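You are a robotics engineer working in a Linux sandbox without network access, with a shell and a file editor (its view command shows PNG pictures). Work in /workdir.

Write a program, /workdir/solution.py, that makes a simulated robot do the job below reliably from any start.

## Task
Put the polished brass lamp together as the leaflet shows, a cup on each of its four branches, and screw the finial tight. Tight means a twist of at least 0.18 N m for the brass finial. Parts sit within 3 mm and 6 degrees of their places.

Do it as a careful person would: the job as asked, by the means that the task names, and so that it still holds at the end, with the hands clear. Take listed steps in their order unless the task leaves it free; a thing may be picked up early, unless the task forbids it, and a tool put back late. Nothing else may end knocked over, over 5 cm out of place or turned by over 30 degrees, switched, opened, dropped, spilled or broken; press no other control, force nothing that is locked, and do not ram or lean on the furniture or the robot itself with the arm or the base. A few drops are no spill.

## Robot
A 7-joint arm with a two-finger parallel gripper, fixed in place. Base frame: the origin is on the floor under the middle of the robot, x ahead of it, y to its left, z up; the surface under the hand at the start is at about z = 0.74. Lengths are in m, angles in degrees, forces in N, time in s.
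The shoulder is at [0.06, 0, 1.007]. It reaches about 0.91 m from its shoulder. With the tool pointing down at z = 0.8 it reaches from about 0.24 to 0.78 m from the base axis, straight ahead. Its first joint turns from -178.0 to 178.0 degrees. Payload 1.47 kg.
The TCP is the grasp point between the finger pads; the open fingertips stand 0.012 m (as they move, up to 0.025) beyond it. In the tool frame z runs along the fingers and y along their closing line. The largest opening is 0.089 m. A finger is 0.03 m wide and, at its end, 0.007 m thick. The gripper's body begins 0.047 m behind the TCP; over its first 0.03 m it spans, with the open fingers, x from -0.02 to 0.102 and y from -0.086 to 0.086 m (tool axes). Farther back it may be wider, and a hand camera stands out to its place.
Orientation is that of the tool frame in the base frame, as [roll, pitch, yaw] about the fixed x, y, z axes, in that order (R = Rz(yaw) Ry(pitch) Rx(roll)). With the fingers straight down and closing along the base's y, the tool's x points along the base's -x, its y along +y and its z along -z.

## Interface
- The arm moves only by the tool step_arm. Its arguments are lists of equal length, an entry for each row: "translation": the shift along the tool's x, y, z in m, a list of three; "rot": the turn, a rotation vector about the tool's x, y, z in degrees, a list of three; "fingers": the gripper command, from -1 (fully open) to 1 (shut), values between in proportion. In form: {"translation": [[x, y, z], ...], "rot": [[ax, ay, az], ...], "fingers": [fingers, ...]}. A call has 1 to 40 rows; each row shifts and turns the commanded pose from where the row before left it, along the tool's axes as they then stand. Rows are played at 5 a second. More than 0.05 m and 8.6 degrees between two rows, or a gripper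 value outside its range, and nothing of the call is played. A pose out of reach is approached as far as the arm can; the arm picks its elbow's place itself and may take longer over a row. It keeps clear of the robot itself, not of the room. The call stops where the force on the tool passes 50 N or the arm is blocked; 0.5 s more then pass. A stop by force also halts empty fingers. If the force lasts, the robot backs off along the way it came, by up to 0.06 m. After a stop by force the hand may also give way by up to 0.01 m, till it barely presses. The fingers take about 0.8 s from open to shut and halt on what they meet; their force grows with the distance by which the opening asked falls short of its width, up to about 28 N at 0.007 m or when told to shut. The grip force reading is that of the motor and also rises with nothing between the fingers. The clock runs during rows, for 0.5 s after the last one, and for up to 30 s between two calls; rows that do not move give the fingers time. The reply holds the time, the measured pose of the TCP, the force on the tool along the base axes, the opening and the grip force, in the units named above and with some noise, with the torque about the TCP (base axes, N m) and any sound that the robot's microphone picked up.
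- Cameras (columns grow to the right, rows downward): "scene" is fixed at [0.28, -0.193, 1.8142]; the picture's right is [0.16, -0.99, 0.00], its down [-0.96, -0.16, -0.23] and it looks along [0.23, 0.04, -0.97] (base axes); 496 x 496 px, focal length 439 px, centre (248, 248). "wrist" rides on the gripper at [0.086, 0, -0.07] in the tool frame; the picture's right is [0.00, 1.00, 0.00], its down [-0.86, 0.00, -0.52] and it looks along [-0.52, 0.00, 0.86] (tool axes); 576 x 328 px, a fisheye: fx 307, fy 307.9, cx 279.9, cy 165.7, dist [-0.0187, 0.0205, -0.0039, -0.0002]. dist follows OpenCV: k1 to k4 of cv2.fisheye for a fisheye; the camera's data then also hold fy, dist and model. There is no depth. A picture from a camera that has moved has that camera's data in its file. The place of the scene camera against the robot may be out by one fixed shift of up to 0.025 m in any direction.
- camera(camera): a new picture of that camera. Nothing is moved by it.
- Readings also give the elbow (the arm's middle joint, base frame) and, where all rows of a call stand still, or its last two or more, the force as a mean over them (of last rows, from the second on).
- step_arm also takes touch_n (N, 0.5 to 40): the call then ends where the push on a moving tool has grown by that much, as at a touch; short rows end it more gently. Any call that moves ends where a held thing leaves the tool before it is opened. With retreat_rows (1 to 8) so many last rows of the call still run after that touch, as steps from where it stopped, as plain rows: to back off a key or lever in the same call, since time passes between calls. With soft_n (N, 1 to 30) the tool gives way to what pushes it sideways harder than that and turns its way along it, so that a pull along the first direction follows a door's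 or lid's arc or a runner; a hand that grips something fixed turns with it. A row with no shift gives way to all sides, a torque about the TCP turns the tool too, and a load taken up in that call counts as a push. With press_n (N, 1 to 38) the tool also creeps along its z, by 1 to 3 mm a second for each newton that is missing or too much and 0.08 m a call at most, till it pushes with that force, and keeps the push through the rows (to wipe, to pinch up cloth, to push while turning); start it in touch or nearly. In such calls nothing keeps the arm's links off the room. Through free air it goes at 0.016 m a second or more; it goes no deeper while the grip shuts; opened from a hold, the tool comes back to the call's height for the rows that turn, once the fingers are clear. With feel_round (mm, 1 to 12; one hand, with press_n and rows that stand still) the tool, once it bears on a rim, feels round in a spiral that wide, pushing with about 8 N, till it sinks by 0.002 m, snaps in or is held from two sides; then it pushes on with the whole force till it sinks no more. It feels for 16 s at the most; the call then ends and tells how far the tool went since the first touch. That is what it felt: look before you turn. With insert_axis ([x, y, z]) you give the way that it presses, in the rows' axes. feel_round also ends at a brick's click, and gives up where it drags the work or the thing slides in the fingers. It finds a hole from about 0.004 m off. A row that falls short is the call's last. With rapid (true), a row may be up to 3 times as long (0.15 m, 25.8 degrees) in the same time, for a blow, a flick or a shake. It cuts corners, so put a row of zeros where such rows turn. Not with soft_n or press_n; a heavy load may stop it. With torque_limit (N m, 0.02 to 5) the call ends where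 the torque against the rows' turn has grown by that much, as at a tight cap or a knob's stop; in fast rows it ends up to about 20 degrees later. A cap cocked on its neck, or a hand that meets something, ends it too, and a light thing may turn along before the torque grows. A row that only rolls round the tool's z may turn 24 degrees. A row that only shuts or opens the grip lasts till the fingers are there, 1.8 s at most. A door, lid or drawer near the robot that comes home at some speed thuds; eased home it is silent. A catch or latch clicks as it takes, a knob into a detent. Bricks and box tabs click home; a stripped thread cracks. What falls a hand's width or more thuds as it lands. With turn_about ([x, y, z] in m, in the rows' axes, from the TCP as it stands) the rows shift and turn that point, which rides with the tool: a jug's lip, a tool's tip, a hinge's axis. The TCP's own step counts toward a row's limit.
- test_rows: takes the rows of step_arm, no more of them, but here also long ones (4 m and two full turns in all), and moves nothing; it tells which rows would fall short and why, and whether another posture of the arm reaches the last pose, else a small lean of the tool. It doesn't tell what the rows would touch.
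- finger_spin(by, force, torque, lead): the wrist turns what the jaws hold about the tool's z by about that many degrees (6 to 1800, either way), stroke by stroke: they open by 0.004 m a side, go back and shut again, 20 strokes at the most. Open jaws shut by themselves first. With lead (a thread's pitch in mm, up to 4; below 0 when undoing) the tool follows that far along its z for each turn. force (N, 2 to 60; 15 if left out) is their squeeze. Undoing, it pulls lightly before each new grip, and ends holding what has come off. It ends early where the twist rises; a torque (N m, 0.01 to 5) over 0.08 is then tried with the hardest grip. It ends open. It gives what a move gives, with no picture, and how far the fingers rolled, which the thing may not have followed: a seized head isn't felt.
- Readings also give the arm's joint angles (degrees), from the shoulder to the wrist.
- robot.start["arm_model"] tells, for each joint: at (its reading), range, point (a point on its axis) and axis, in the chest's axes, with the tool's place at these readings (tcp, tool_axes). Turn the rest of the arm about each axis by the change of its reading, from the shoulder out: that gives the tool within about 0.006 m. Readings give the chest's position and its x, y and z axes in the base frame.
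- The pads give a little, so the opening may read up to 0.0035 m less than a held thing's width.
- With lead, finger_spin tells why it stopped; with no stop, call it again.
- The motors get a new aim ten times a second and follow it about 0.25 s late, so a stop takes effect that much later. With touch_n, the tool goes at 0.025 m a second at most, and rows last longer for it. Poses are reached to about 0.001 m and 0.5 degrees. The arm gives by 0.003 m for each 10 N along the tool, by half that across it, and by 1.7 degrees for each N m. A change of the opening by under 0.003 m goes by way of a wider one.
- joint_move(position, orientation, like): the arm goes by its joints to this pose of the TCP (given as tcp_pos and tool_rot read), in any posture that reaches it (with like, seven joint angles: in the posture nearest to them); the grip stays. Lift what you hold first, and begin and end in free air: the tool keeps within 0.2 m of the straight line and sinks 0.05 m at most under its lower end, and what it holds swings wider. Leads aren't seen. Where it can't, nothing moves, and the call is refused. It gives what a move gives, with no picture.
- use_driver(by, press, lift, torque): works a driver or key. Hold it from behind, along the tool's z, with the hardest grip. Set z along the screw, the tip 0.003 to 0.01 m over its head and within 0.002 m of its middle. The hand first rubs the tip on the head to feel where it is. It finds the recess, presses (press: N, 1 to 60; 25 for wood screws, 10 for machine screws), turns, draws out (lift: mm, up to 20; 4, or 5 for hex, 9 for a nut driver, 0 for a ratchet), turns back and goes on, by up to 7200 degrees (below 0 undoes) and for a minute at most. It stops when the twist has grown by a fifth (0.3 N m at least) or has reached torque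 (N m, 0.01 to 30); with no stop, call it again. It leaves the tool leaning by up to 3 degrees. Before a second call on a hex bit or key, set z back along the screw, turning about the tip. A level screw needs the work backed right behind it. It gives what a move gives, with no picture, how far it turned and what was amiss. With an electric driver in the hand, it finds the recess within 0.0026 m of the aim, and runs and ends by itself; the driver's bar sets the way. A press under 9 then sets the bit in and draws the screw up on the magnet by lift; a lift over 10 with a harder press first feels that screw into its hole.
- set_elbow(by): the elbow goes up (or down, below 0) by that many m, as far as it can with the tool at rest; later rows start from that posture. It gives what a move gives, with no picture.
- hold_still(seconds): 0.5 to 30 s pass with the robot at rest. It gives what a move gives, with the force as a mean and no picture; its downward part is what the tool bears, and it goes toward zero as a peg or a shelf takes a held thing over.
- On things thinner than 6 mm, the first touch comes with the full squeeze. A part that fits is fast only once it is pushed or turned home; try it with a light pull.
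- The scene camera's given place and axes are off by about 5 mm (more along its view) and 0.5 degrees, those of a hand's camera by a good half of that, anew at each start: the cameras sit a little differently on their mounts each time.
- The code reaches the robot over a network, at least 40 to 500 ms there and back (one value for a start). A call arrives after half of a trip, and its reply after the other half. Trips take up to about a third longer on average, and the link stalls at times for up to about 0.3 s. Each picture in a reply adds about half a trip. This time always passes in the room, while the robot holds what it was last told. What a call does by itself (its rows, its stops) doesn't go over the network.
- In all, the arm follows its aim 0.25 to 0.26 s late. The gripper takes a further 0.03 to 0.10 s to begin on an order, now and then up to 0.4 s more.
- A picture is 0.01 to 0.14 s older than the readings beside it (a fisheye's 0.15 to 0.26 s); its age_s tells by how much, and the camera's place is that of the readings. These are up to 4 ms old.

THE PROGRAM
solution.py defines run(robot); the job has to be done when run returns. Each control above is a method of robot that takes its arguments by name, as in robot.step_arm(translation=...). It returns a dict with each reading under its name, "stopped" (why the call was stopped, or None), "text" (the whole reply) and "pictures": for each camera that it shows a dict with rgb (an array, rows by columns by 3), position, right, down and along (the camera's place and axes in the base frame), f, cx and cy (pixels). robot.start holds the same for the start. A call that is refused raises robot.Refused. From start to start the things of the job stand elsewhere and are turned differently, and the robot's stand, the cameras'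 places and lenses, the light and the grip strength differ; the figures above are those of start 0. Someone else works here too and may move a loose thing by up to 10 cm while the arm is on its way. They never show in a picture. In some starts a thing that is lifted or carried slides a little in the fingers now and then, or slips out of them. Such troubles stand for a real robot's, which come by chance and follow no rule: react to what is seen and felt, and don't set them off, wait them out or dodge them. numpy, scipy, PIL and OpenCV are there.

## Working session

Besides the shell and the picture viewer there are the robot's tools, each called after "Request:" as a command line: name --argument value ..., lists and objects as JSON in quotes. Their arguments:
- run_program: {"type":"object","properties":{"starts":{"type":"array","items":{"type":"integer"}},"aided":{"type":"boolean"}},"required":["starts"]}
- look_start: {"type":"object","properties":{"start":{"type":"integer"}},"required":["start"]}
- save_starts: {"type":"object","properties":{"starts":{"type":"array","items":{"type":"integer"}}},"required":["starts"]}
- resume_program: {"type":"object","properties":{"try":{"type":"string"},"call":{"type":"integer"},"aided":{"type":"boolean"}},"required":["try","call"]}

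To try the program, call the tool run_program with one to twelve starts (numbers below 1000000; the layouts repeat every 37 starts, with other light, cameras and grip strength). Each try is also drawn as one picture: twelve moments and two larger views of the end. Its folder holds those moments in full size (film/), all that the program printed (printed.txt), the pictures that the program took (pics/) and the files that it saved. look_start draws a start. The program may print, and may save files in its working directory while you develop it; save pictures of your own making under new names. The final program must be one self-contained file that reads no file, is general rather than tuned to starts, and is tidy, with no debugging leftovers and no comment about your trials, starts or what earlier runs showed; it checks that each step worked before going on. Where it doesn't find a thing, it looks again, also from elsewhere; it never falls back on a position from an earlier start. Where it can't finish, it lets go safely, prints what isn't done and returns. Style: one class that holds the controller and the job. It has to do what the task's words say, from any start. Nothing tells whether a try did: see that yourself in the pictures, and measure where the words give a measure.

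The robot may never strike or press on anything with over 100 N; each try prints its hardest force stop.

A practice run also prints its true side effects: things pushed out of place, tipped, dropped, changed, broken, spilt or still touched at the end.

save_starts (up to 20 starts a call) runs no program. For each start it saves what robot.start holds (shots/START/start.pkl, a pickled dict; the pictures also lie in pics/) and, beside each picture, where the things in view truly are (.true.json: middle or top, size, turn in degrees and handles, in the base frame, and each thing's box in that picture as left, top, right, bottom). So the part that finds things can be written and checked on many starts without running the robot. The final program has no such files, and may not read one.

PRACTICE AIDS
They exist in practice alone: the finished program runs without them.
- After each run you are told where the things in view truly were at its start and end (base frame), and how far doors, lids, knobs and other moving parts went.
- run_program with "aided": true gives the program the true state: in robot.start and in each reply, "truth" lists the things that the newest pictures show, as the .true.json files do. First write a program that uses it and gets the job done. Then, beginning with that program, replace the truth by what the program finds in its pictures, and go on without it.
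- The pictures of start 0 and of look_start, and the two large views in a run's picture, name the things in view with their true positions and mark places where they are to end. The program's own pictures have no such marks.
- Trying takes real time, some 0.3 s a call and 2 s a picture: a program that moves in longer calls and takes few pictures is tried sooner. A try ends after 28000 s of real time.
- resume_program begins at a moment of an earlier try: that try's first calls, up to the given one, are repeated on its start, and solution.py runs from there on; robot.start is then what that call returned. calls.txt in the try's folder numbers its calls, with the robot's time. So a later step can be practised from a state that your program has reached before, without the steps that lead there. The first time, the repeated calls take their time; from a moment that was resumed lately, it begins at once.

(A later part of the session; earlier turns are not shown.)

Request:
run_program --starts '[3,10,2,20,27,31]' --aided true

```text
start 3: the program ran to its end; ended at 2508 s after 1386 calls; force stops 0; side effects: none; picture: runs/018_start3/film.png
truly, at the start (base frame, m): lamp foot middle [0.53, 0.0, 0.862], turned -90.0 degrees; vase stem middle [0.322, 0.101, 0.763], turned -42.0 degrees; brass collar middle [0.486, 0.443, 0.748], turned 178.0 degrees; large oil dish middle [0.434, 0.263, 0.753], turned 138.0 degrees; beaded stem middle [0.399, 0.467, 0.759], turned 55.0 degrees; branch ring middle [0.592, 0.297, 0.75], turned 161.0 degrees; slim stem middle [0.619, 0.143, 0.755], turned 178.0 degrees; small oil dish middle [0.374, -0.013, 0.75], turned 146.0 degrees; lamp branch middle [0.576, -0.333, 0.763], turned -87.0 degrees; oil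 cup middle [0.654, 0.016, 0.754], turned 103.0 degrees; lamp branch middle [0.399, -0.122, 0.748], turned 67.0 degrees; oil cup middle [0.372, -0.268, 0.754], turned -87.0 degrees; lamp branch middle [0.541, -0.205, 0.78], turned -89.0 degrees; oil cup middle [0.33, -0.143, 0.754], turned -76.0 degrees; lamp branch middle [0.652, -0.287, 0.763], turned 8.0 degrees; oil cup middle [0.421, -0.343, 0.754], turned -151.0 degrees
truly, at the end (base frame, m): lamp foot middle [0.529, -0.001, 0.862], turned -91.0 degrees; vase stem middle [0.529, -0.001, 0.797], turned -68.0 degrees; large oil dish middle [0.529, -0.002, 0.849], turned -172.0 degrees; beaded stem middle [0.529, -0.002, 0.881], turned 49.0 degrees; branch ring middle [0.529, 0.0, 0.91], turned 44.0 degrees; slim stem middle [0.53, -0.001, 0.935], turned 158.0 degrees; small oil dish middle [0.529, -0.001, 0.96], turned -158.0 degrees; lamp branch middle [0.485, -0.043, 0.926], turned -136.0 degrees; oil cup middle [0.712, -0.013, 0.756], turned 157.0 degrees; lamp branch middle [0.572, -0.044, 0.926], turned -46.0 degrees; oil cup middle [0.372, -0.268, 0.754], turned -87.0 degrees; lamp branch middle [0.487, 0.044, 0.926], turned 134.0 degrees; oil cup middle [0.33, -0.143, 0.754], turned -76.0 degrees; lamp branch middle [0.574, 0.042, 0.926], turned 44.0 degrees; oil cup middle [0.421, -0.343, 0.754], turned -151.0 degrees; brass finial middle [0.401, 0.26, 0.756], turned 137.0 degrees
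-0.24  0.   -0.   -7.55]
   2435.6 #331 sight finial [374.9 245.6 753.8] ln86.0 hd29 q[54] | true lamp branch d[ -86.   216.4 -170.1] tilt 3 
      2439.3 play 4 touch_n=5.0 [402.3 259.7 769.8] F [ 0.5  0.3 -0.5] T [-0.03, 0.0, -0.01] w 0.0436 
   2439.3 #332 sight finial [374.7 245.5 753.8] ln86.0 hd30 q[43] | true lamp branch d[ -86.3  216.3 -170.1] tilt 3 
      2443.0 play 1 touch_n=5.0 [401.5 260.6 765.8] F [ 0.8  0.9 -0.4] T [0.02, -0.02, -0.01] w 0.0436 
   2448.2 #333 find_in_hand [ 0.4 -0.4  9.8] pitch 86.2 roll -0.4 w0.0318 q38>39 | true lamp branch d[-87.1 215.4 179.7] tilt 3 
   2448.2 PLACE table [374.1 245.  753.8] ln86.0 hd30 None cost 0.09 [37.34  0.43 -0.21 -0.07 -0.15 -7.78]
   2455.3 #334 find_in_hand [0.2 0.1 9.9] pitch 86.1 roll -0.4 w0.0318 q41>41 | true lamp branch d[ -87.1  215.6 -140.9] tilt 3 
      2462.0 play 1 touch_n=4.2 [400.9 260.2 774.3] F [ 0.1  0.4 -1.8] T [-0.02, 0.0, 0.01] w 0.0318 
      2463.8 play 9 touch_n=4.2 [400.7 260.1 766.3] F [-0.9  0.3 -2.6] T [0.03, -0.02, -0.03] w 0.0318 row 6: the force on the tool changed 
   2463.8 #334 lower above 0.4 F [-0.9  0.3 -2.6] 
== 2465.7 PICK finial [374.2 244.5 753.8] ln86.0 hd30 grip 32 pitch 86 cost 0.19 [37.35  0.43 -0.24  0.   -0.   -7.01]
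   2471.8 #335 sight finial [374.7 245.2 753.8] ln86.0 hd30 q[55] | true lamp branch d[ -86.4  216.3 -170.1] tilt 3 
      2475.5 play 3 touch_n=5.0 [402.  259.5 770.3] F [ 0.2 -0.5 -0.9] T [0.05, 0.08, 0.04] w 0.0449 
   2475.5 #336 sight finial [374.2 244.7 753.8] ln86.0 hd30 q[42] | true lamp branch d[ -87.   215.9 -170.1] tilt 3 
      2479.2 play 1 touch_n=5.0 [400.6 260.1 766. ] F [0.3 0.3 0.7] T [-0.01, 0.03, 0.0] w 0.0449 
   2484.6 #337 find_in_hand [ 0.9  0.1 10.1] pitch 85.9 roll 0.3 w0.0316 q39>40 | true lamp branch d[-87.8 216.2 180. ] tilt 3 
   2484.6 PLACE table [374.1 245.  753.8] ln86.0 hd30 None cost 0.08 [37.41  0.43 -0.21  0.04  0.11 -7.1 ]
   2492.1 #338 find_in_hand [0.4 0.1 9.9] pitch 86.0 roll 0.2 w0.0316 q41>42 | true lamp branch d[ -85.6  216.8 -140. ] tilt 3 
      2498.5 play 1 touch_n=4.2 [400.4 260.2 774.2] F [ 0.1  1.  -2.9] T [0.02, -0.06, 0.03] w 0.0316 
      2500.1 play 9 touch_n=4.2 [400.3 260.1 766.3] F [ 0.3  1.3 -1.8] T [-0.02, -0.03, 0.01] w 0.0316 row 5: the force on the tool changed 
   2500.1 #338 lower above 0.4 F [ 0.3  1.3 -1.8] 
Trouble: there is no way to take the finial
Not done: finial, cup, cup, cup, cup
time 2508.0 cpu 610 
.
.
.
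.
.
.
.
.
.
.
.
.
.
.
.
.
.
.
.
.
.
.
.
.
.
.
.
.
.
.

start 10: the program ran to its end; ended at 3207 s after 1564 calls; force stops 0; side effects: none; picture: runs/018_start10/film.png
truly, at the start (base frame, m): lamp foot middle [0.472, 0.515, 0.862], turned 40.0 degrees; vase stem middle [0.092, 0.596, 0.763], turned 23.0 degrees; brass collar middle [0.15, 0.646, 0.748], turned -133.0 degrees; large oil dish middle [0.268, 0.572, 0.753], turned 121.0 degrees; beaded stem middle [0.125, 0.508, 0.759], turned -22.0 degrees; branch ring middle [0.332, 0.703, 0.75], turned -91.0 degrees; slim stem middle [0.218, 0.382, 0.755], turned -179.0 degrees; small oil dish middle [0.324, 0.43, 0.75], turned -44.0 degrees; lamp branch middle [0.403, 0.189, 0.763], turned -152.0 degrees; oil cup middle [0.68, 0.216, 0.754], turned -76.0 degrees; lamp branch middle [0.526, 0.397, 0.748], turned -154.0 degrees; oil cup middle [0.46, 0.264, 0.754], turned 122.0 degrees; lamp branch middle [0.787, 0.217, 0.763], turned 21.0 degrees; oil cup middle [0.719, 0.111, 0.754], turned 138.0 degrees; lamp branch middle [0.751, 0.34, 0.748], turned -112.0 degrees; oil cup middle [0.622, 0.064, 0.754], turned 98.0 degrees
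truly, at the end (base frame, m): lamp foot middle [0.472, 0.515, 0.862], turned 40.0 degrees; large oil dish middle [0.472, 0.516, 0.849], turned -29.0 degrees; beaded stem middle [0.472, 0.515, 0.881], turned 52.0 degrees; branch ring middle [0.472, 0.514, 0.91], turned -93.0 degrees; small oil dish middle [0.472, 0.516, 0.96], turned 127.0 degrees; lamp branch middle [0.469, 0.453, 0.926], turned -93.0 degrees; oil cup middle [0.68, 0.216, 0.754], turned -76.0 degrees; lamp branch middle [0.411, 0.518, 0.926], turned 177.0 degrees; oil cup middle [0.46, 0.264, 0.754], turned 122.0 degrees; lamp branch middle [0.475, 0.576, 0.926], turned 87.0 degrees; oil cup middle [0.719, 0.111, 0.754], turned 138.0 degrees; lamp branch middle [0.533, 0.512, 0.926], turned -3.0 degrees; oil cup middle [0.622, 0.064, 0.754], turned 98.0 degrees; brass finial middle [0.26, 0.38, 0.77], turned -116.0 degrees
 pitch 0 cost 0.12 [62.2   0.43 -0.23  0.   -0.   -2.2 ]
   3119.4 #400 sight finial [260.1 379.5 740. ] ln0.0 hd-0 q[34] | true oil cup d[-199.9  115.5   16. ] tilt 0 
      3122.7 play 4 touch_n=5.0 [260.9 379.3 786.7] F [ 0.1  0.1 -0.6] T [0.0, 0.03, 0.02] w 0.0444 
   3122.7 #401 sight finial [260.1 379.4 740. ] ln0.0 hd-0 q[33] | true oil cup d[-199.9  115.4   16. ] tilt 0 
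      3127.2 play 1 touch_n=5.0 [260.  379.4 781.6] F [ 0.9 -1.  -1. ] T [0.02, 0.01, 0.0] w 0.0444 
   3132.7 #402 find_in_hand [ 0.5 -0.  10.6] pitch -0.4 roll -0.0 w0.0329 q34>34 | true lamp branch d[-150.2 -137.9  195.6] tilt 3 
   3132.7 PLACE table [260. 380. 740.] ln0.0 hd0 None cost 0.05 [62.24  0.43 -0.2   0.05  0.42 -2.18]
   3140.5 #403 find_in_hand [ 0.5  0.2 10.4] pitch -0.2 roll -0.1 w0.0329 q31>31 | true oil cup d[-200.6  116.9   44.5] tilt 0 
      3149.6 play 1 touch_n=4.2 [258.4 379.  789.4] F [ 0.1 -0.1 -2.9] T [0.0, -0.01, -0.01] w 0.0329 
      3151.4 play 9 touch_n=4.2 [259.8 379.4 782.2] F [ 0.8  0.6 -2.6] T [0.01, -0.04, 0.02] w 0.0329 row 6: the force on the tool changed 
   3151.4 #403 lower above 0.8 F [ 0.8  0.6 -2.6] 
== 3153.6 PICK finial [260.2 379.7 740. ] ln0.0 hd-0 grip 32 pitch 0 cost 0.12 [62.2   0.43 -0.23  0.   -0.   -2.2 ]
   3165.6 #404 sight finial [260.  379.6 740. ] ln0.0 hd-0 q[34] | true oil cup d[-200.   115.6   16. ] tilt 0 
      3168.9 play 4 touch_n=5.0 [259.8 379.  785.6] F [ 0.   0.6 -0.6] T [0.03, -0.01, -0.02] w 0.0443 
   3168.9 #405 sight finial [259.9 379.6 740. ] ln0.0 hd-0 q[34] | true oil cup d[-200.1  115.5   16. ] tilt 0 
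      3173.5 play 1 touch_n=5.0 [259.8 379.6 780.8] F [-0.8 -1.1  0.5] T [0.0, -0.02, -0.02] w 0.0443 
   3179.0 #406 find_in_hand [ 0.1 -0.3  9.5] pitch -0.5 roll -0.0 w0.0324 q37>37 | true lamp branch d[-150.7 -139.5  195.2] tilt 3 
   3179.0 PLACE table [260. 380. 740.] ln0.0 hd0 None cost 0.05 [62.2   0.43 -0.2   0.06  0.48 -2.16]
   3186.4 #407 find_in_hand [0.  0.3 9.2] pitch -0.3 roll 0.1 w0.0324 q34>35 | true oil cup d[-200.5  115.6   45.7] tilt 0 
      3195.6 play 1 touch_n=4.2 [259.7 380.2 788. ] F [ 1.3  0.3 -2.1] T [0.04, 0.0, 0.0] w 0.0324 
      3197.3 play 8 touch_n=4.2 [259.6 380.  781.1] F [ 1.5  0.5 -1.8] T [0.02, 0.03, -0.01] w 0.0324 row 5: the force on the tool changed 
   3197.3 #407 lower above 0.9 F [ 1.5  0.5 -1.8] 
Trouble: there is no way to take the finial
Not done: finial, cup, cup, cup, cup
time 3207.3 cpu 1018 
.
.
.
.
.
.
.
.
.
.
.
.
.
.
.
.
.
.
.
.
.
.
.
.
.
.
.
.
.
.

start 2: the program ran to its end; ended at 1629 s after 798 calls; force stops 0; side effects: none; picture: runs/018_start2/film.png
truly, at the start (base frame, m): lamp foot middle [0.487, -0.227, 0.862], turned -86.0 degrees; vase stem middle [0.343, -0.098, 0.763], turned -77.0 degrees; brass collar middle [0.365, 0.166, 0.748], turned -121.0 degrees; large oil dish middle [0.404, 0.024, 0.753], turned -78.0 degrees; beaded stem middle [0.55, -0.015, 0.759], turned -75.0 degrees; branch ring middle [0.6, 0.065, 0.75], turned 104.0 degrees; slim stem middle [0.584, -0.07, 0.755], turned -155.0 degrees; small oil dish middle [0.327, -0.246, 0.75], turned 27.0 degrees; lamp branch middle [0.619, -0.512, 0.763], turned -155.0 degrees; oil cup middle [0.368, -0.382, 0.754], turned -112.0 degrees; lamp branch middle [0.391, -0.454, 0.763], turned -21.0 degrees; oil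 cup middle [0.489, -0.573, 0.754], turned -78.0 degrees; lamp branch middle [0.634, -0.226, 0.763], turned 83.0 degrees; oil cup middle [0.715, -0.547, 0.754], turned 43.0 degrees; lamp branch middle [0.536, -0.407, 0.76], turned -4.0 degrees; oil cup middle [0.283, -0.431, 0.754], turned 83.0 degrees
truly, at the end (base frame, m): lamp foot middle [0.486, -0.227, 0.862], turned -87.0 degrees; large oil dish middle [0.486, -0.227, 0.849], turned -172.0 degrees; beaded stem middle [0.486, -0.227, 0.881], turned -23.0 degrees; branch ring middle [0.485, -0.228, 0.91], turned -170.0 degrees; slim stem middle [0.486, -0.228, 0.935], turned 145.0 degrees; small oil dish middle [0.485, -0.227, 0.96], turned 173.0 degrees; lamp branch middle [0.425, -0.239, 0.926], turned -170.0 degrees; oil cup middle [0.368, -0.382, 0.754], turned -112.0 degrees; lamp branch middle [0.475, -0.168, 0.926], turned 100.0 degrees; oil cup middle [0.489, -0.573, 0.754], turned -78.0 degrees; lamp branch middle [0.495, -0.289, 0.926], turned -80.0 degrees; oil cup middle [0.523, 0.061, 0.754], turned 43.0 degrees; lamp branch middle [0.546, -0.218, 0.926], turned 10.0 degrees; oil cup middle [0.283, -0.431, 0.754], turned 83.0 degrees; brass finial middle [0.447, -0.67, 0.77], turned 77.0 degrees; branch stand middle [0.54, -0.4, 0.756], turned -90.0 degrees
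ch d[-1.   0.4  0.2] tilt 3 
   1465.2 #212 seated branch True off [0.2 1.  0.2] 
   1465.2 #212 survey cup 489,-574 0 q54; cup 283,-431 0 q54; cup 521,61 0 q70; cup 367,-382 0 q63; finial 447,-671 0 q45 
== 1465.2 PICK finial [ 446.9 -670.7  740. ] ln0.0 hd0 grip 32 pitch 20 cost 1.27 [-60.02   0.77  -0.23   0.01 -20.     0.02]
   1503.7 #213 sight finial [ 446.4 -670.3  740. ] ln0.0 hd0 q[24] | true oil cup d[-42.6 -97.3  16. ] tilt 0 EXC
Trouble: the finial is not where it was seen
   1554.6 #231 track foot+11 [ 484.2 -227.4  740. ] ln0.0 hd-0 q0.55 len9148 | true lamp foot d[-1.8 -0.4  0.5] tilt 0 
   1554.6 #231 track foot+11 [ 484.2 -227.4  740. ] ln0.0 hd-0 q0.55 len9148 | true lamp foot d[-1.8 -0.4  0.5] tilt 0 
   1554.6 #231 track foot+11 [ 388.2 -254.5  740. ] ln0.0 hd-0 q0.05 len7382 | true lamp foot d[-97.8 -27.5   0.5] tilt 0 
   1554.6 #231 track foot+11 [ 468. -328.  740.] ln0.0 hd-0 q0.05 len8379 | true lamp foot d[ -18.  -101.     0.5] tilt 0 
   1582.3 #235 track foot+11 [ 484.6 -227.2  740. ] ln0.0 hd-0 q0.53 len9372 | true lamp foot d[-1.4 -0.1  0.5] tilt 0 
   1582.3 #235 track branch ring+4 [ 484.1 -228.5  900. ] ln0.0 hd99 q0.47 len4122 | true branch ring d[-0.9 -0.5  0. ] tilt 0 
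   1582.3 #235 find_crown q[47] 
   1582.3 #235 track branch+0 [ 502.8 -225.9  922.2] ln3.7 hd10 q0.50 len962 | true lamp branch d[-1.5 -0.4  1.5] tilt 3 
   1582.3 #235 seated branch True off [ 0.5 -0.4  2.2] 
   1582.3 #235 track branch+0 [ 465.6 -231.4  921.2] ln2.9 hd-170 q0.51 len1016 | true lamp branch d[-1.   0.4  1.1] tilt 3 
   1582.3 #235 seated branch True off [-0.2  0.1  1.2] 
   1582.3 #235 track branch+0 [ 487.  -246.9  921.8] ln3.4 hd-80 q0.43 len1000 | true lamp branch d[-0.7  0.4  1.4] tilt 3 
   1582.3 #235 seated branch True off [ 0.  -0.1  1.8] 
   1582.3 #235 track branch+0 [ 481.6 -209.6  921.4] ln3.1 hd100 q0.48 len948 | true lamp branch d[-0.7  0.   1.2] tilt 3 
   1582.3 #235 seated branch True off [0.5 0.6 1.4] 
   1582.3 #235 survey cup 488,-573 0 q56; cup 366,-382 0 q69; cup 283,-431 0 q53; cup 522,60 0 q71; finial 446,-671 0 q42 
== 1582.3 PICK finial [ 446.2 -670.6  740. ] ln0.0 hd-0 grip 32 pitch 20 cost 1.27 [-60.06   0.77  -0.23   0.02 -20.     0.06]
   1620.8 #236 sight finial [ 446.3 -670.3  740. ] ln0.0 hd0 q[24] | true oil cup d[-42.7 -97.3  16. ] tilt 0 EXC
Trouble: the finial is not where it was seen
Not done: finial, cup, cup, cup, cup
time 1629.0 cpu 473 
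.
.
.
.
.
.
.
.
.
.
.
.
.
.
.
.
.
.
.
.
.
.
.
.
.
.
.
.
.
.

start 20: the program ran to its end; ended at 1350 s after 561 calls; force stops 0; side effects: none; picture: runs/018_start20/film.png
truly, at the start (base frame, m): lamp foot middle [0.537, -0.079, 0.862], turned 176.0 degrees; vase stem middle [0.432, 0.063, 0.763], turned -12.0 degrees; brass collar middle [0.347, 0.426, 0.748], turned -170.0 degrees; large oil dish middle [0.452, 0.217, 0.753], turned -123.0 degrees; beaded stem middle [0.6, 0.375, 0.759], turned -161.0 degrees; branch ring middle [0.64, 0.16, 0.75], turned -28.0 degrees; slim stem middle [0.316, 0.323, 0.755], turned -56.0 degrees; small oil dish middle [0.39, -0.108, 0.75], turned 81.0 degrees; lamp branch middle [0.284, -0.125, 0.763], turned 88.0 degrees; oil cup middle [0.732, -0.367, 0.754], turned 119.0 degrees; lamp branch middle [0.301, -0.233, 0.763], turned -71.0 degrees; oil cup middle [0.444, -0.52, 0.754], turned 154.0 degrees; lamp branch middle [0.308, -0.018, 0.763], turned 88.0 degrees; oil cup middle [0.381, -0.283, 0.754], turned 67.0 degrees; lamp branch middle [0.644, -0.309, 0.751], turned -107.0 degrees; oil cup middle [0.431, -0.405, 0.754], turned -165.0 degrees
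truly, at the end (base frame, m): lamp foot middle [0.538, -0.079, 0.862], turned 176.0 degrees; large oil dish middle [0.538, -0.08, 0.849], turned -97.0 degrees; branch ring middle [0.538, -0.078, 0.91], turned 23.0 degrees; small oil dish middle [0.538, -0.079, 0.96], turned 20.0 degrees; lamp branch middle [0.514, -0.022, 0.926], turned 113.0 degrees; oil cup middle [0.448, -0.118, 0.936], turned 128.0 degrees; lamp branch middle [0.594, -0.054, 0.926], turned 24.0 degrees; oil cup middle [0.577, -0.168, 0.936], turned -168.0 degrees; lamp branch middle [0.482, -0.103, 0.926], turned -157.0 degrees; oil cup middle [0.627, -0.039, 0.936], turned 104.0 degrees; lamp branch middle [0.562, -0.135, 0.926], turned -67.0 degrees; oil cup middle [0.499, 0.012, 0.936], turned -142.0 degrees; brass finial middle [0.538, -0.079, 1.0], turned 109.0 degrees; branch stand middle [0.539, -0.257, 0.756], turned -88.0 degrees; leaflet middle [0.838, 0.028, 0.873], turned -89.0 degrees
| true branch ring d[ 0.3 -1.2  0. ] tilt 0 
   1315.3 #122 track branch+0 [555.3 -71.7 920.1] ln4.2 hd24 q0.43 len214 | true lamp branch d[ 0.  -0.4 -1. ] tilt 3 
      1322.1 play 4 touch_n=3.0 [628.6 -38.5 958.8] F [ 2.8  0.8 -0.1] T [0.01, -0.06, 0.0] w 0.0439 
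   1322.1 #122 engage True depth 7.0 
      1323.7 play 5 touch_n=5.0 [629.  -38.3 957.9] F [ 3.1 -0.7  0.5] T [0.04, -0.03, 0.01] w 0.0439 row 4: the force on the tool changed 
      1325.4 play 5 touch_n=5.0 [629.1 -38.1 957.5] F [3.4 0.2 1.1] T [0.05, -0.08, 0.02] w 0.0439 row 4: the force on the tool changed 
   1325.4 #122 lower above 2.7 F [3.4 0.2 1.1] 
   1328.4 #123 track cup+0 [627.2 -39.8 922.3] ln3.3 hd39 q0.64 len630 | true oil cup d[ 0.9 -0.4  0.8] tilt 3 
   1328.4 #123 seated cup True off [0. 0. 0.] 
   1348.6 #127 track foot+16 [538.2 -79.4 740. ] ln0.0 hd0 q0.43 len13016 | true lamp foot d[ 0.2 -0.4  0.5] tilt 0 
   1348.6 #127 track branch ring+8 [539.4 -78.7 900. ] ln0.0 hd-67 q0.44 len7600 | true branch ring d[ 1.4 -0.7  0. ] tilt 0 
   1348.6 #127 find_crown q[43] 
   1348.6 #127 track branch+0 [532.2 -61.  920.4] ln3.4 hd114 q0.36 len764 | true lamp branch d[ 0.6 -0.5  0. ] tilt 3 
   1348.6 #127 seated branch True off [0.  0.7 0.4] 
   1348.6 #127 track branch+0 [521.6 -85.6 919.8] ln2.3 hd-157 q0.31 len724 | true lamp branch d[0.9 0.8 0.2] tilt 3 
   1348.6 #127 seated branch True off [-0.7  0.3 -0.2] 
   1348.6 #127 track branch+0 [546.4 -95.7 921. ] ln4.2 hd-67 q0.32 len736 | true lamp branch d[1.2 0.4 0. ] tilt 3 
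   1348.6 #127 seated branch True off [-0.3  0.   1. ] 
   1348.6 #127 track branch+0 [556.4 -71.1 920.3] ln3.8 hd24 q0.39 len770 | true lamp branch d[ 1.   0.3 -0.4] tilt 3 
   1348.6 #127 seated branch True off [0.  0.4 0.3] 
   1348.6 #127 track cup+0 [ 449.  -117.2  921.6] ln2.9 hd8 q0.63 len1124 | true oil cup d[0.4 0.4 0.1] tilt 3 
   1348.6 #127 seated cup True off [0. 0. 0.] 
   1348.6 #127 track cup+0 [ 577.4 -167.3  922. ] ln2.9 hd38 q0.62 len1130 | true oil cup d[0.6 0.  0.5] tilt 3 
   1348.6 #127 seated cup True off [0. 0. 0.] 
   1348.6 #127 track cup+0 [499.7  11.4 921.5] ln3.2 hd23 q0.59 len1092 | true oil cup d[ 0.6  0.2 -0.1] tilt 3 
   1348.6 #127 seated cup True off [0. 0. 0.] 
   1348.6 #127 track cup+0 [627.1 -39.3 921.1] ln3.6 hd40 q0.57 len1096 | true oil cup d[ 0.9  0.1 -0.4] tilt 3 
   1348.6 #127 seated cup True off [0. 0. 0.] 
The lamp is assembled.
time 1348.6 cpu 277 
.
.
.
.
.
.
.
.
.
.
.
.
.
.
.
.
.
.
.
.
.
.
.
.
.
.
.
.
.
.

start 27: the program ran to its end; ended at 1652 s after 673 calls; force stops 0; side effects: none; picture: runs/018_start27/film.png
truly, at the start (base frame, m): lamp foot middle [0.497, 0.386, 0.862], turned -121.0 degrees; vase stem middle [0.217, 0.496, 0.763], turned -42.0 degrees; brass collar middle [0.158, 0.343, 0.748], turned 19.0 degrees; large oil dish middle [0.242, 0.698, 0.753], turned 36.0 degrees; beaded stem middle [0.284, 0.309, 0.759], turned 62.0 degrees; branch ring middle [0.098, 0.598, 0.75], turned -171.0 degrees; slim stem middle [0.308, 0.527, 0.755], turned 9.0 degrees; small oil dish middle [0.357, 0.186, 0.75], turned 36.0 degrees; lamp branch middle [0.42, 0.292, 0.763], turned 138.0 degrees; oil cup middle [0.751, 0.121, 0.754], turned 154.0 degrees; lamp branch middle [0.763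, 0.239, 0.763], turned -48.0 degrees; oil cup middle [0.485, 0.084, 0.754], turned -73.0 degrees; lamp branch middle [0.664, 0.091, 0.752], turned -112.0 degrees; oil cup middle [0.588, 0.007, 0.754], turned 26.0 degrees; lamp branch middle [0.656, 0.29, 0.753], turned -172.0 degrees; oil cup middle [0.718, -0.011, 0.754], turned 13.0 degrees
truly, at the end (base frame, m): lamp foot middle [0.497, 0.386, 0.862], turned -121.0 degrees; large oil dish middle [0.496, 0.387, 0.849], turned -83.0 degrees; small oil dish middle [0.497, 0.387, 0.96], turned 51.0 degrees; lamp branch middle [0.492, 0.447, 0.926], turned 95.0 degrees; oil cup middle [0.399, 0.377, 0.936], turned -172.0 degrees; lamp branch middle [0.503, 0.325, 0.926], turned -85.0 degrees; oil cup middle [0.596, 0.395, 0.936], turned -173.0 degrees; lamp branch middle [0.559, 0.392, 0.926], turned 5.0 degrees; oil cup middle [0.488, 0.484, 0.936], turned 77.0 degrees; lamp branch middle [0.436, 0.38, 0.926], turned -175.0 degrees; oil cup middle [0.506, 0.289, 0.936], turned 64.0 degrees; brass finial middle [0.497, 0.386, 1.0], turned -96.0 degrees; leaflet middle [0.676, 0.579, 0.873], turned -43.0 degrees; branch stand middle [0.636, 0.186, 0.756], turned -52.0 degrees
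44 len4926 | true lamp foot d[-1.1  1.5  0.5] tilt 0 
   1617.1 #161 track branch ring+7 [496.6 385.8 900. ] ln0.0 hd95 q0.46 len3013 | true branch ring d[-0.4 -0.2  0. ] tilt 0 
   1617.1 #161 track branch+0 [516.5 388.4 921.2] ln3.6 hd5 q0.53 len911 | true lamp branch d[ 0.6 -0.1  0.7] tilt 3 
      1628.4 play 4 touch_n=3.0 [597.4 393.1 961.5] F [-3.4 -1.6 -1.8] T [0.01, 0.08, 0.03] w 0.0446 
   1628.4 #161 engage True depth 8.0 
      1630.5 play 5 touch_n=5.0 [596.9 393.4 958.4] F [-0.6 -1.   2. ] T [0.0, 0.07, 0.03] w 0.0446 row 5: the force on the tool changed 
   1630.5 #161 lower above -0.1 F [-0.6 -1.   2. ] 
   1633.3 #162 track cup+0 [594.7 395.2 921.3] ln3.7 hd-100 q0.64 len654 | true oil cup d[-0.4  0.4 -0.2] tilt 3 
   1633.3 #162 seated cup True off [0. 0. 0.] 
   1651.4 #166 track foot+16 [496.6 387.2 740. ] ln0.0 hd0 q0.49 len12885 | true lamp foot d[-0.4  1.1  0.5] tilt 0 
   1651.4 #166 track branch ring+8 [497.3 385.4 900. ] ln0.0 hd95 q0.49 len7603 | true branch ring d[ 0.3 -0.6  0. ] tilt 0 
   1651.4 #166 find_crown q[49] 
   1651.4 #166 track branch+0 [478.7 383.8 919.1] ln1.3 hd-175 q0.38 len738 | true lamp branch d[0.8 0.3 0.3] tilt 3 
   1651.4 #166 seated branch True off [-0.1  0.1 -0.9] 
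   1651.4 #166 track branch+0 [516.6 387.7 921.3] ln3.8 hd6 q0.43 len788 | true lamp branch d[-0.3 -0.1  0.6] tilt 3 
   1651.4 #166 seated branch True off [0.9 0.5 1.3] 
   1651.4 #166 track branch+0 [495.8 404.7 921.1] ln3.8 hd95 q0.37 len722 | true lamp branch d[ 0.1 -0.1  0.4] tilt 3 
   1651.4 #166 seated branch True off [0.3 0.9 1.1] 
   1651.4 #166 track branch+0 [499.7 367.3 920.1] ln3.5 hd-85 q0.41 len772 | true lamp branch d[ 0.4  0.1 -0.4] tilt 3 
   1651.4 #166 seated branch True off [0.6 0.3 0.1] 
   1651.4 #166 track cup+0 [400.1 377.  922. ] ln2.7 hd35 q0.53 len1116 | true oil cup d[ 0.5 -0.1  0.5] tilt 3 
   1651.4 #166 seated cup True off [0. 0. 0.] 
   1651.4 #166 track cup+0 [506.5 289.5 921.5] ln2.9 hd50 q0.69 len1104 | true oil cup d[ 0.6 -0.2  0. ] tilt 3 
   1651.4 #166 seated cup True off [0. 0. 0.] 
   1651.4 #166 track cup+0 [488.1 482.8 921.6] ln3.7 hd51 q0.61 len1124 | true oil cup d[ 0.1 -0.3  0. ] tilt 3 
   1651.4 #166 seated cup True off [0. 0. 0.] 
   1651.4 #166 track cup+0 [594.6 394.8 921.6] ln4.5 hd-100 q0.58 len1068 | true oil cup d[-0.4  0.1  0. ] tilt 3 
   1651.4 #166 seated cup True off [0. 0. 0.] 
The lamp is assembled.
time 1651.4 cpu 328 
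.
.
.
.
.
.
.
.
.
.
.
.
.
.
.
.
.
.
.
.
.
.
.
.
.
.
.
.
.
.

start 31: the program ran to its end; ended at 1336 s after 576 calls; force stops 0; side effects: none; picture: runs/018_start31/film.png
truly, at the start (base frame, m): lamp foot middle [0.552, -0.029, 0.862], turned 160.0 degrees; vase stem middle [0.372, -0.23, 0.763], turned 112.0 degrees; brass collar middle [0.426, 0.403, 0.748], turned 60.0 degrees; large oil dish middle [0.352, 0.142, 0.753], turned 88.0 degrees; beaded stem middle [0.487, 0.115, 0.759], turned 77.0 degrees; branch ring middle [0.596, 0.133, 0.75], turned 16.0 degrees; slim stem middle [0.473, 0.173, 0.755], turned 84.0 degrees; small oil dish middle [0.358, -0.088, 0.75], turned 23.0 degrees; lamp branch middle [0.631, -0.165, 0.763], turned 5.0 degrees; oil cup middle [0.415, -0.382, 0.754], turned 70.0 degrees; lamp branch middle [0.503, -0.264, 0.773], turned 49.0 degrees; oil cup middle [0.315, -0.306, 0.754], turned 104.0 degrees; lamp branch middle [0.476, -0.17, 0.763], turned 9.0 degrees; oil cup middle [0.522, -0.398, 0.754], turned 118.0 degrees; lamp branch middle [0.668, -0.325, 0.763], turned 66.0 degrees; oil cup middle [0.333, -0.405, 0.754], turned -58.0 degrees
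truly, at the end (base frame, m): lamp foot middle [0.551, -0.026, 0.862], turned 162.0 degrees; large oil dish middle [0.551, -0.026, 0.849], turned -8.0 degrees; branch ring middle [0.55, -0.026, 0.91], turned -133.0 degrees; small oil dish middle [0.552, -0.026, 0.96], turned 37.0 degrees; lamp branch middle [0.595, -0.068, 0.926], turned -44.0 degrees; oil cup middle [0.479, 0.042, 0.936], turned 116.0 degrees; lamp branch middle [0.508, -0.071, 0.926], turned -133.0 degrees; oil cup middle [0.621, -0.094, 0.936], turned 136.0 degrees; lamp branch middle [0.506, 0.016, 0.926], turned 137.0 degrees; oil cup middle [0.618, 0.045, 0.936], turned 165.0 degrees; lamp branch middle [0.593, 0.018, 0.926], turned 47.0 degrees; oil cup middle [0.483, -0.097, 0.936], turned 3.0 degrees; brass finial middle [0.551, -0.026, 1.0], turned -149.0 degrees; leaflet middle [0.819, -0.13, 0.873], turned -87.0 degrees; branch stand middle [0.54, -0.25, 0.756], turned -90.0 degrees
hd-0 q0.43 len2538 | true lamp foot d[-0.5  0.8  0.5] tilt 0 
   1305.0 #124 track branch ring+7 [550.1 -25.8 900. ] ln0.0 hd47 q0.45 len1794 | true branch ring d[0.1 0.2 0. ] tilt 0 
   1305.0 #124 track branch+0 [563.6 -38.2 920.7] ln3.6 hd-43 q0.41 len220 | true lamp branch d[-0.8  0.7  0.2] tilt 3 
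      1311.3 play 4 touch_n=3.0 [620.3 -94.8 960.7] F [-0.2  0.5 -0.6] T [-0.02, 0.0, 0.01] w 0.0447 
   1311.3 #124 engage True depth 8.0 
      1313.2 play 5 touch_n=5.0 [620.5 -94.9 958.2] F [0.  0.  0.3] T [-0.01, -0.03, -0.02] w 0.0447 row 5: the force on the tool changed 
   1313.2 #124 lower above 0.5 F [0.  0.  0.3] 
   1315.8 #125 track cup+0 [620.3 -92.6 922.1] ln3.3 hd32 q0.68 len662 | true oil cup d[-0.2  0.8  0.6] tilt 3 
   1315.8 #125 seated cup True off [0. 0. 0.] 
   1335.5 #129 track foot+16 [551.1 -25.3 740. ] ln0.0 hd-0 q0.51 len12880 | true lamp foot d[0.1 0.7 0.5] tilt 0 
   1335.5 #129 track branch ring+8 [550.7 -25.8 900. ] ln0.0 hd47 q0.52 len7439 | true branch ring d[0.7 0.2 0. ] tilt 0 
   1335.5 #129 find_crown q[51] 
   1335.5 #129 track branch+0 [537.6 -39.5 921.1] ln3.8 hd-134 q0.42 len710 | true lamp branch d[0.2 1.  0.4] tilt 3 
   1335.5 #129 seated branch True off [-0.5 -0.2  1.1] 
   1335.5 #129 track branch+0 [536.2 -12.7 919.9] ln1.9 hd136 q0.42 len752 | true lamp branch d[-0.2  0.5  0.6] tilt 3 
   1335.5 #129 seated branch True off [-1.   0.5 -0.1] 
   1335.5 #129 track branch+0 [563.7 -12.  920.7] ln3.2 hd47 q0.40 len702 | true lamp branch d[-0.5  1.   0.4] tilt 3 
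   1335.5 #129 seated branch True off [0.3 0.4 0.7] 
   1335.5 #129 track branch+0 [564.3 -38.4 921.2] ln3.8 hd-44 q0.44 len710 | true lamp branch d[-0.1  0.3  0.5] tilt 3 
   1335.5 #129 seated branch True off [0.1 0.1 1.2] 
   1335.5 #129 track cup+0 [616.8  44.8 922. ] ln2.9 hd47 q0.67 len1118 | true oil cup d[-0.6  0.3  0.5] tilt 3 
   1335.5 #129 seated cup True off [0. 0. 0.] 
   1335.5 #129 track cup+0 [479.3  41.9 922. ] ln3.0 hd46 q0.52 len1080 | true oil cup d[-0.2  0.5  0.5] tilt 3 
   1335.5 #129 seated cup True off [0. 0. 0.] 
   1335.5 #129 track cup+0 [483.  -95.8 921.9] ln3.2 hd61 q0.70 len1096 | true oil cup d[-0.5  0.6  0.3] tilt 3 
   1335.5 #129 seated cup True off [0. 0. 0.] 
   1335.5 #129 track cup+0 [620.1 -92.5 921.9] ln3.8 hd31 q0.60 len1078 | true oil cup d[-0.2  0.8  0.4] tilt 3 
   1335.5 #129 seated cup True off [0. 0. 0.] 
The lamp is assembled.
time 1335.5 cpu 274 
.
.
.
.
.
.
.
.
.
.
.
.
.
.
.
.
.
.
.
.
.
.
.
.
.
.
.
.
.
.
```

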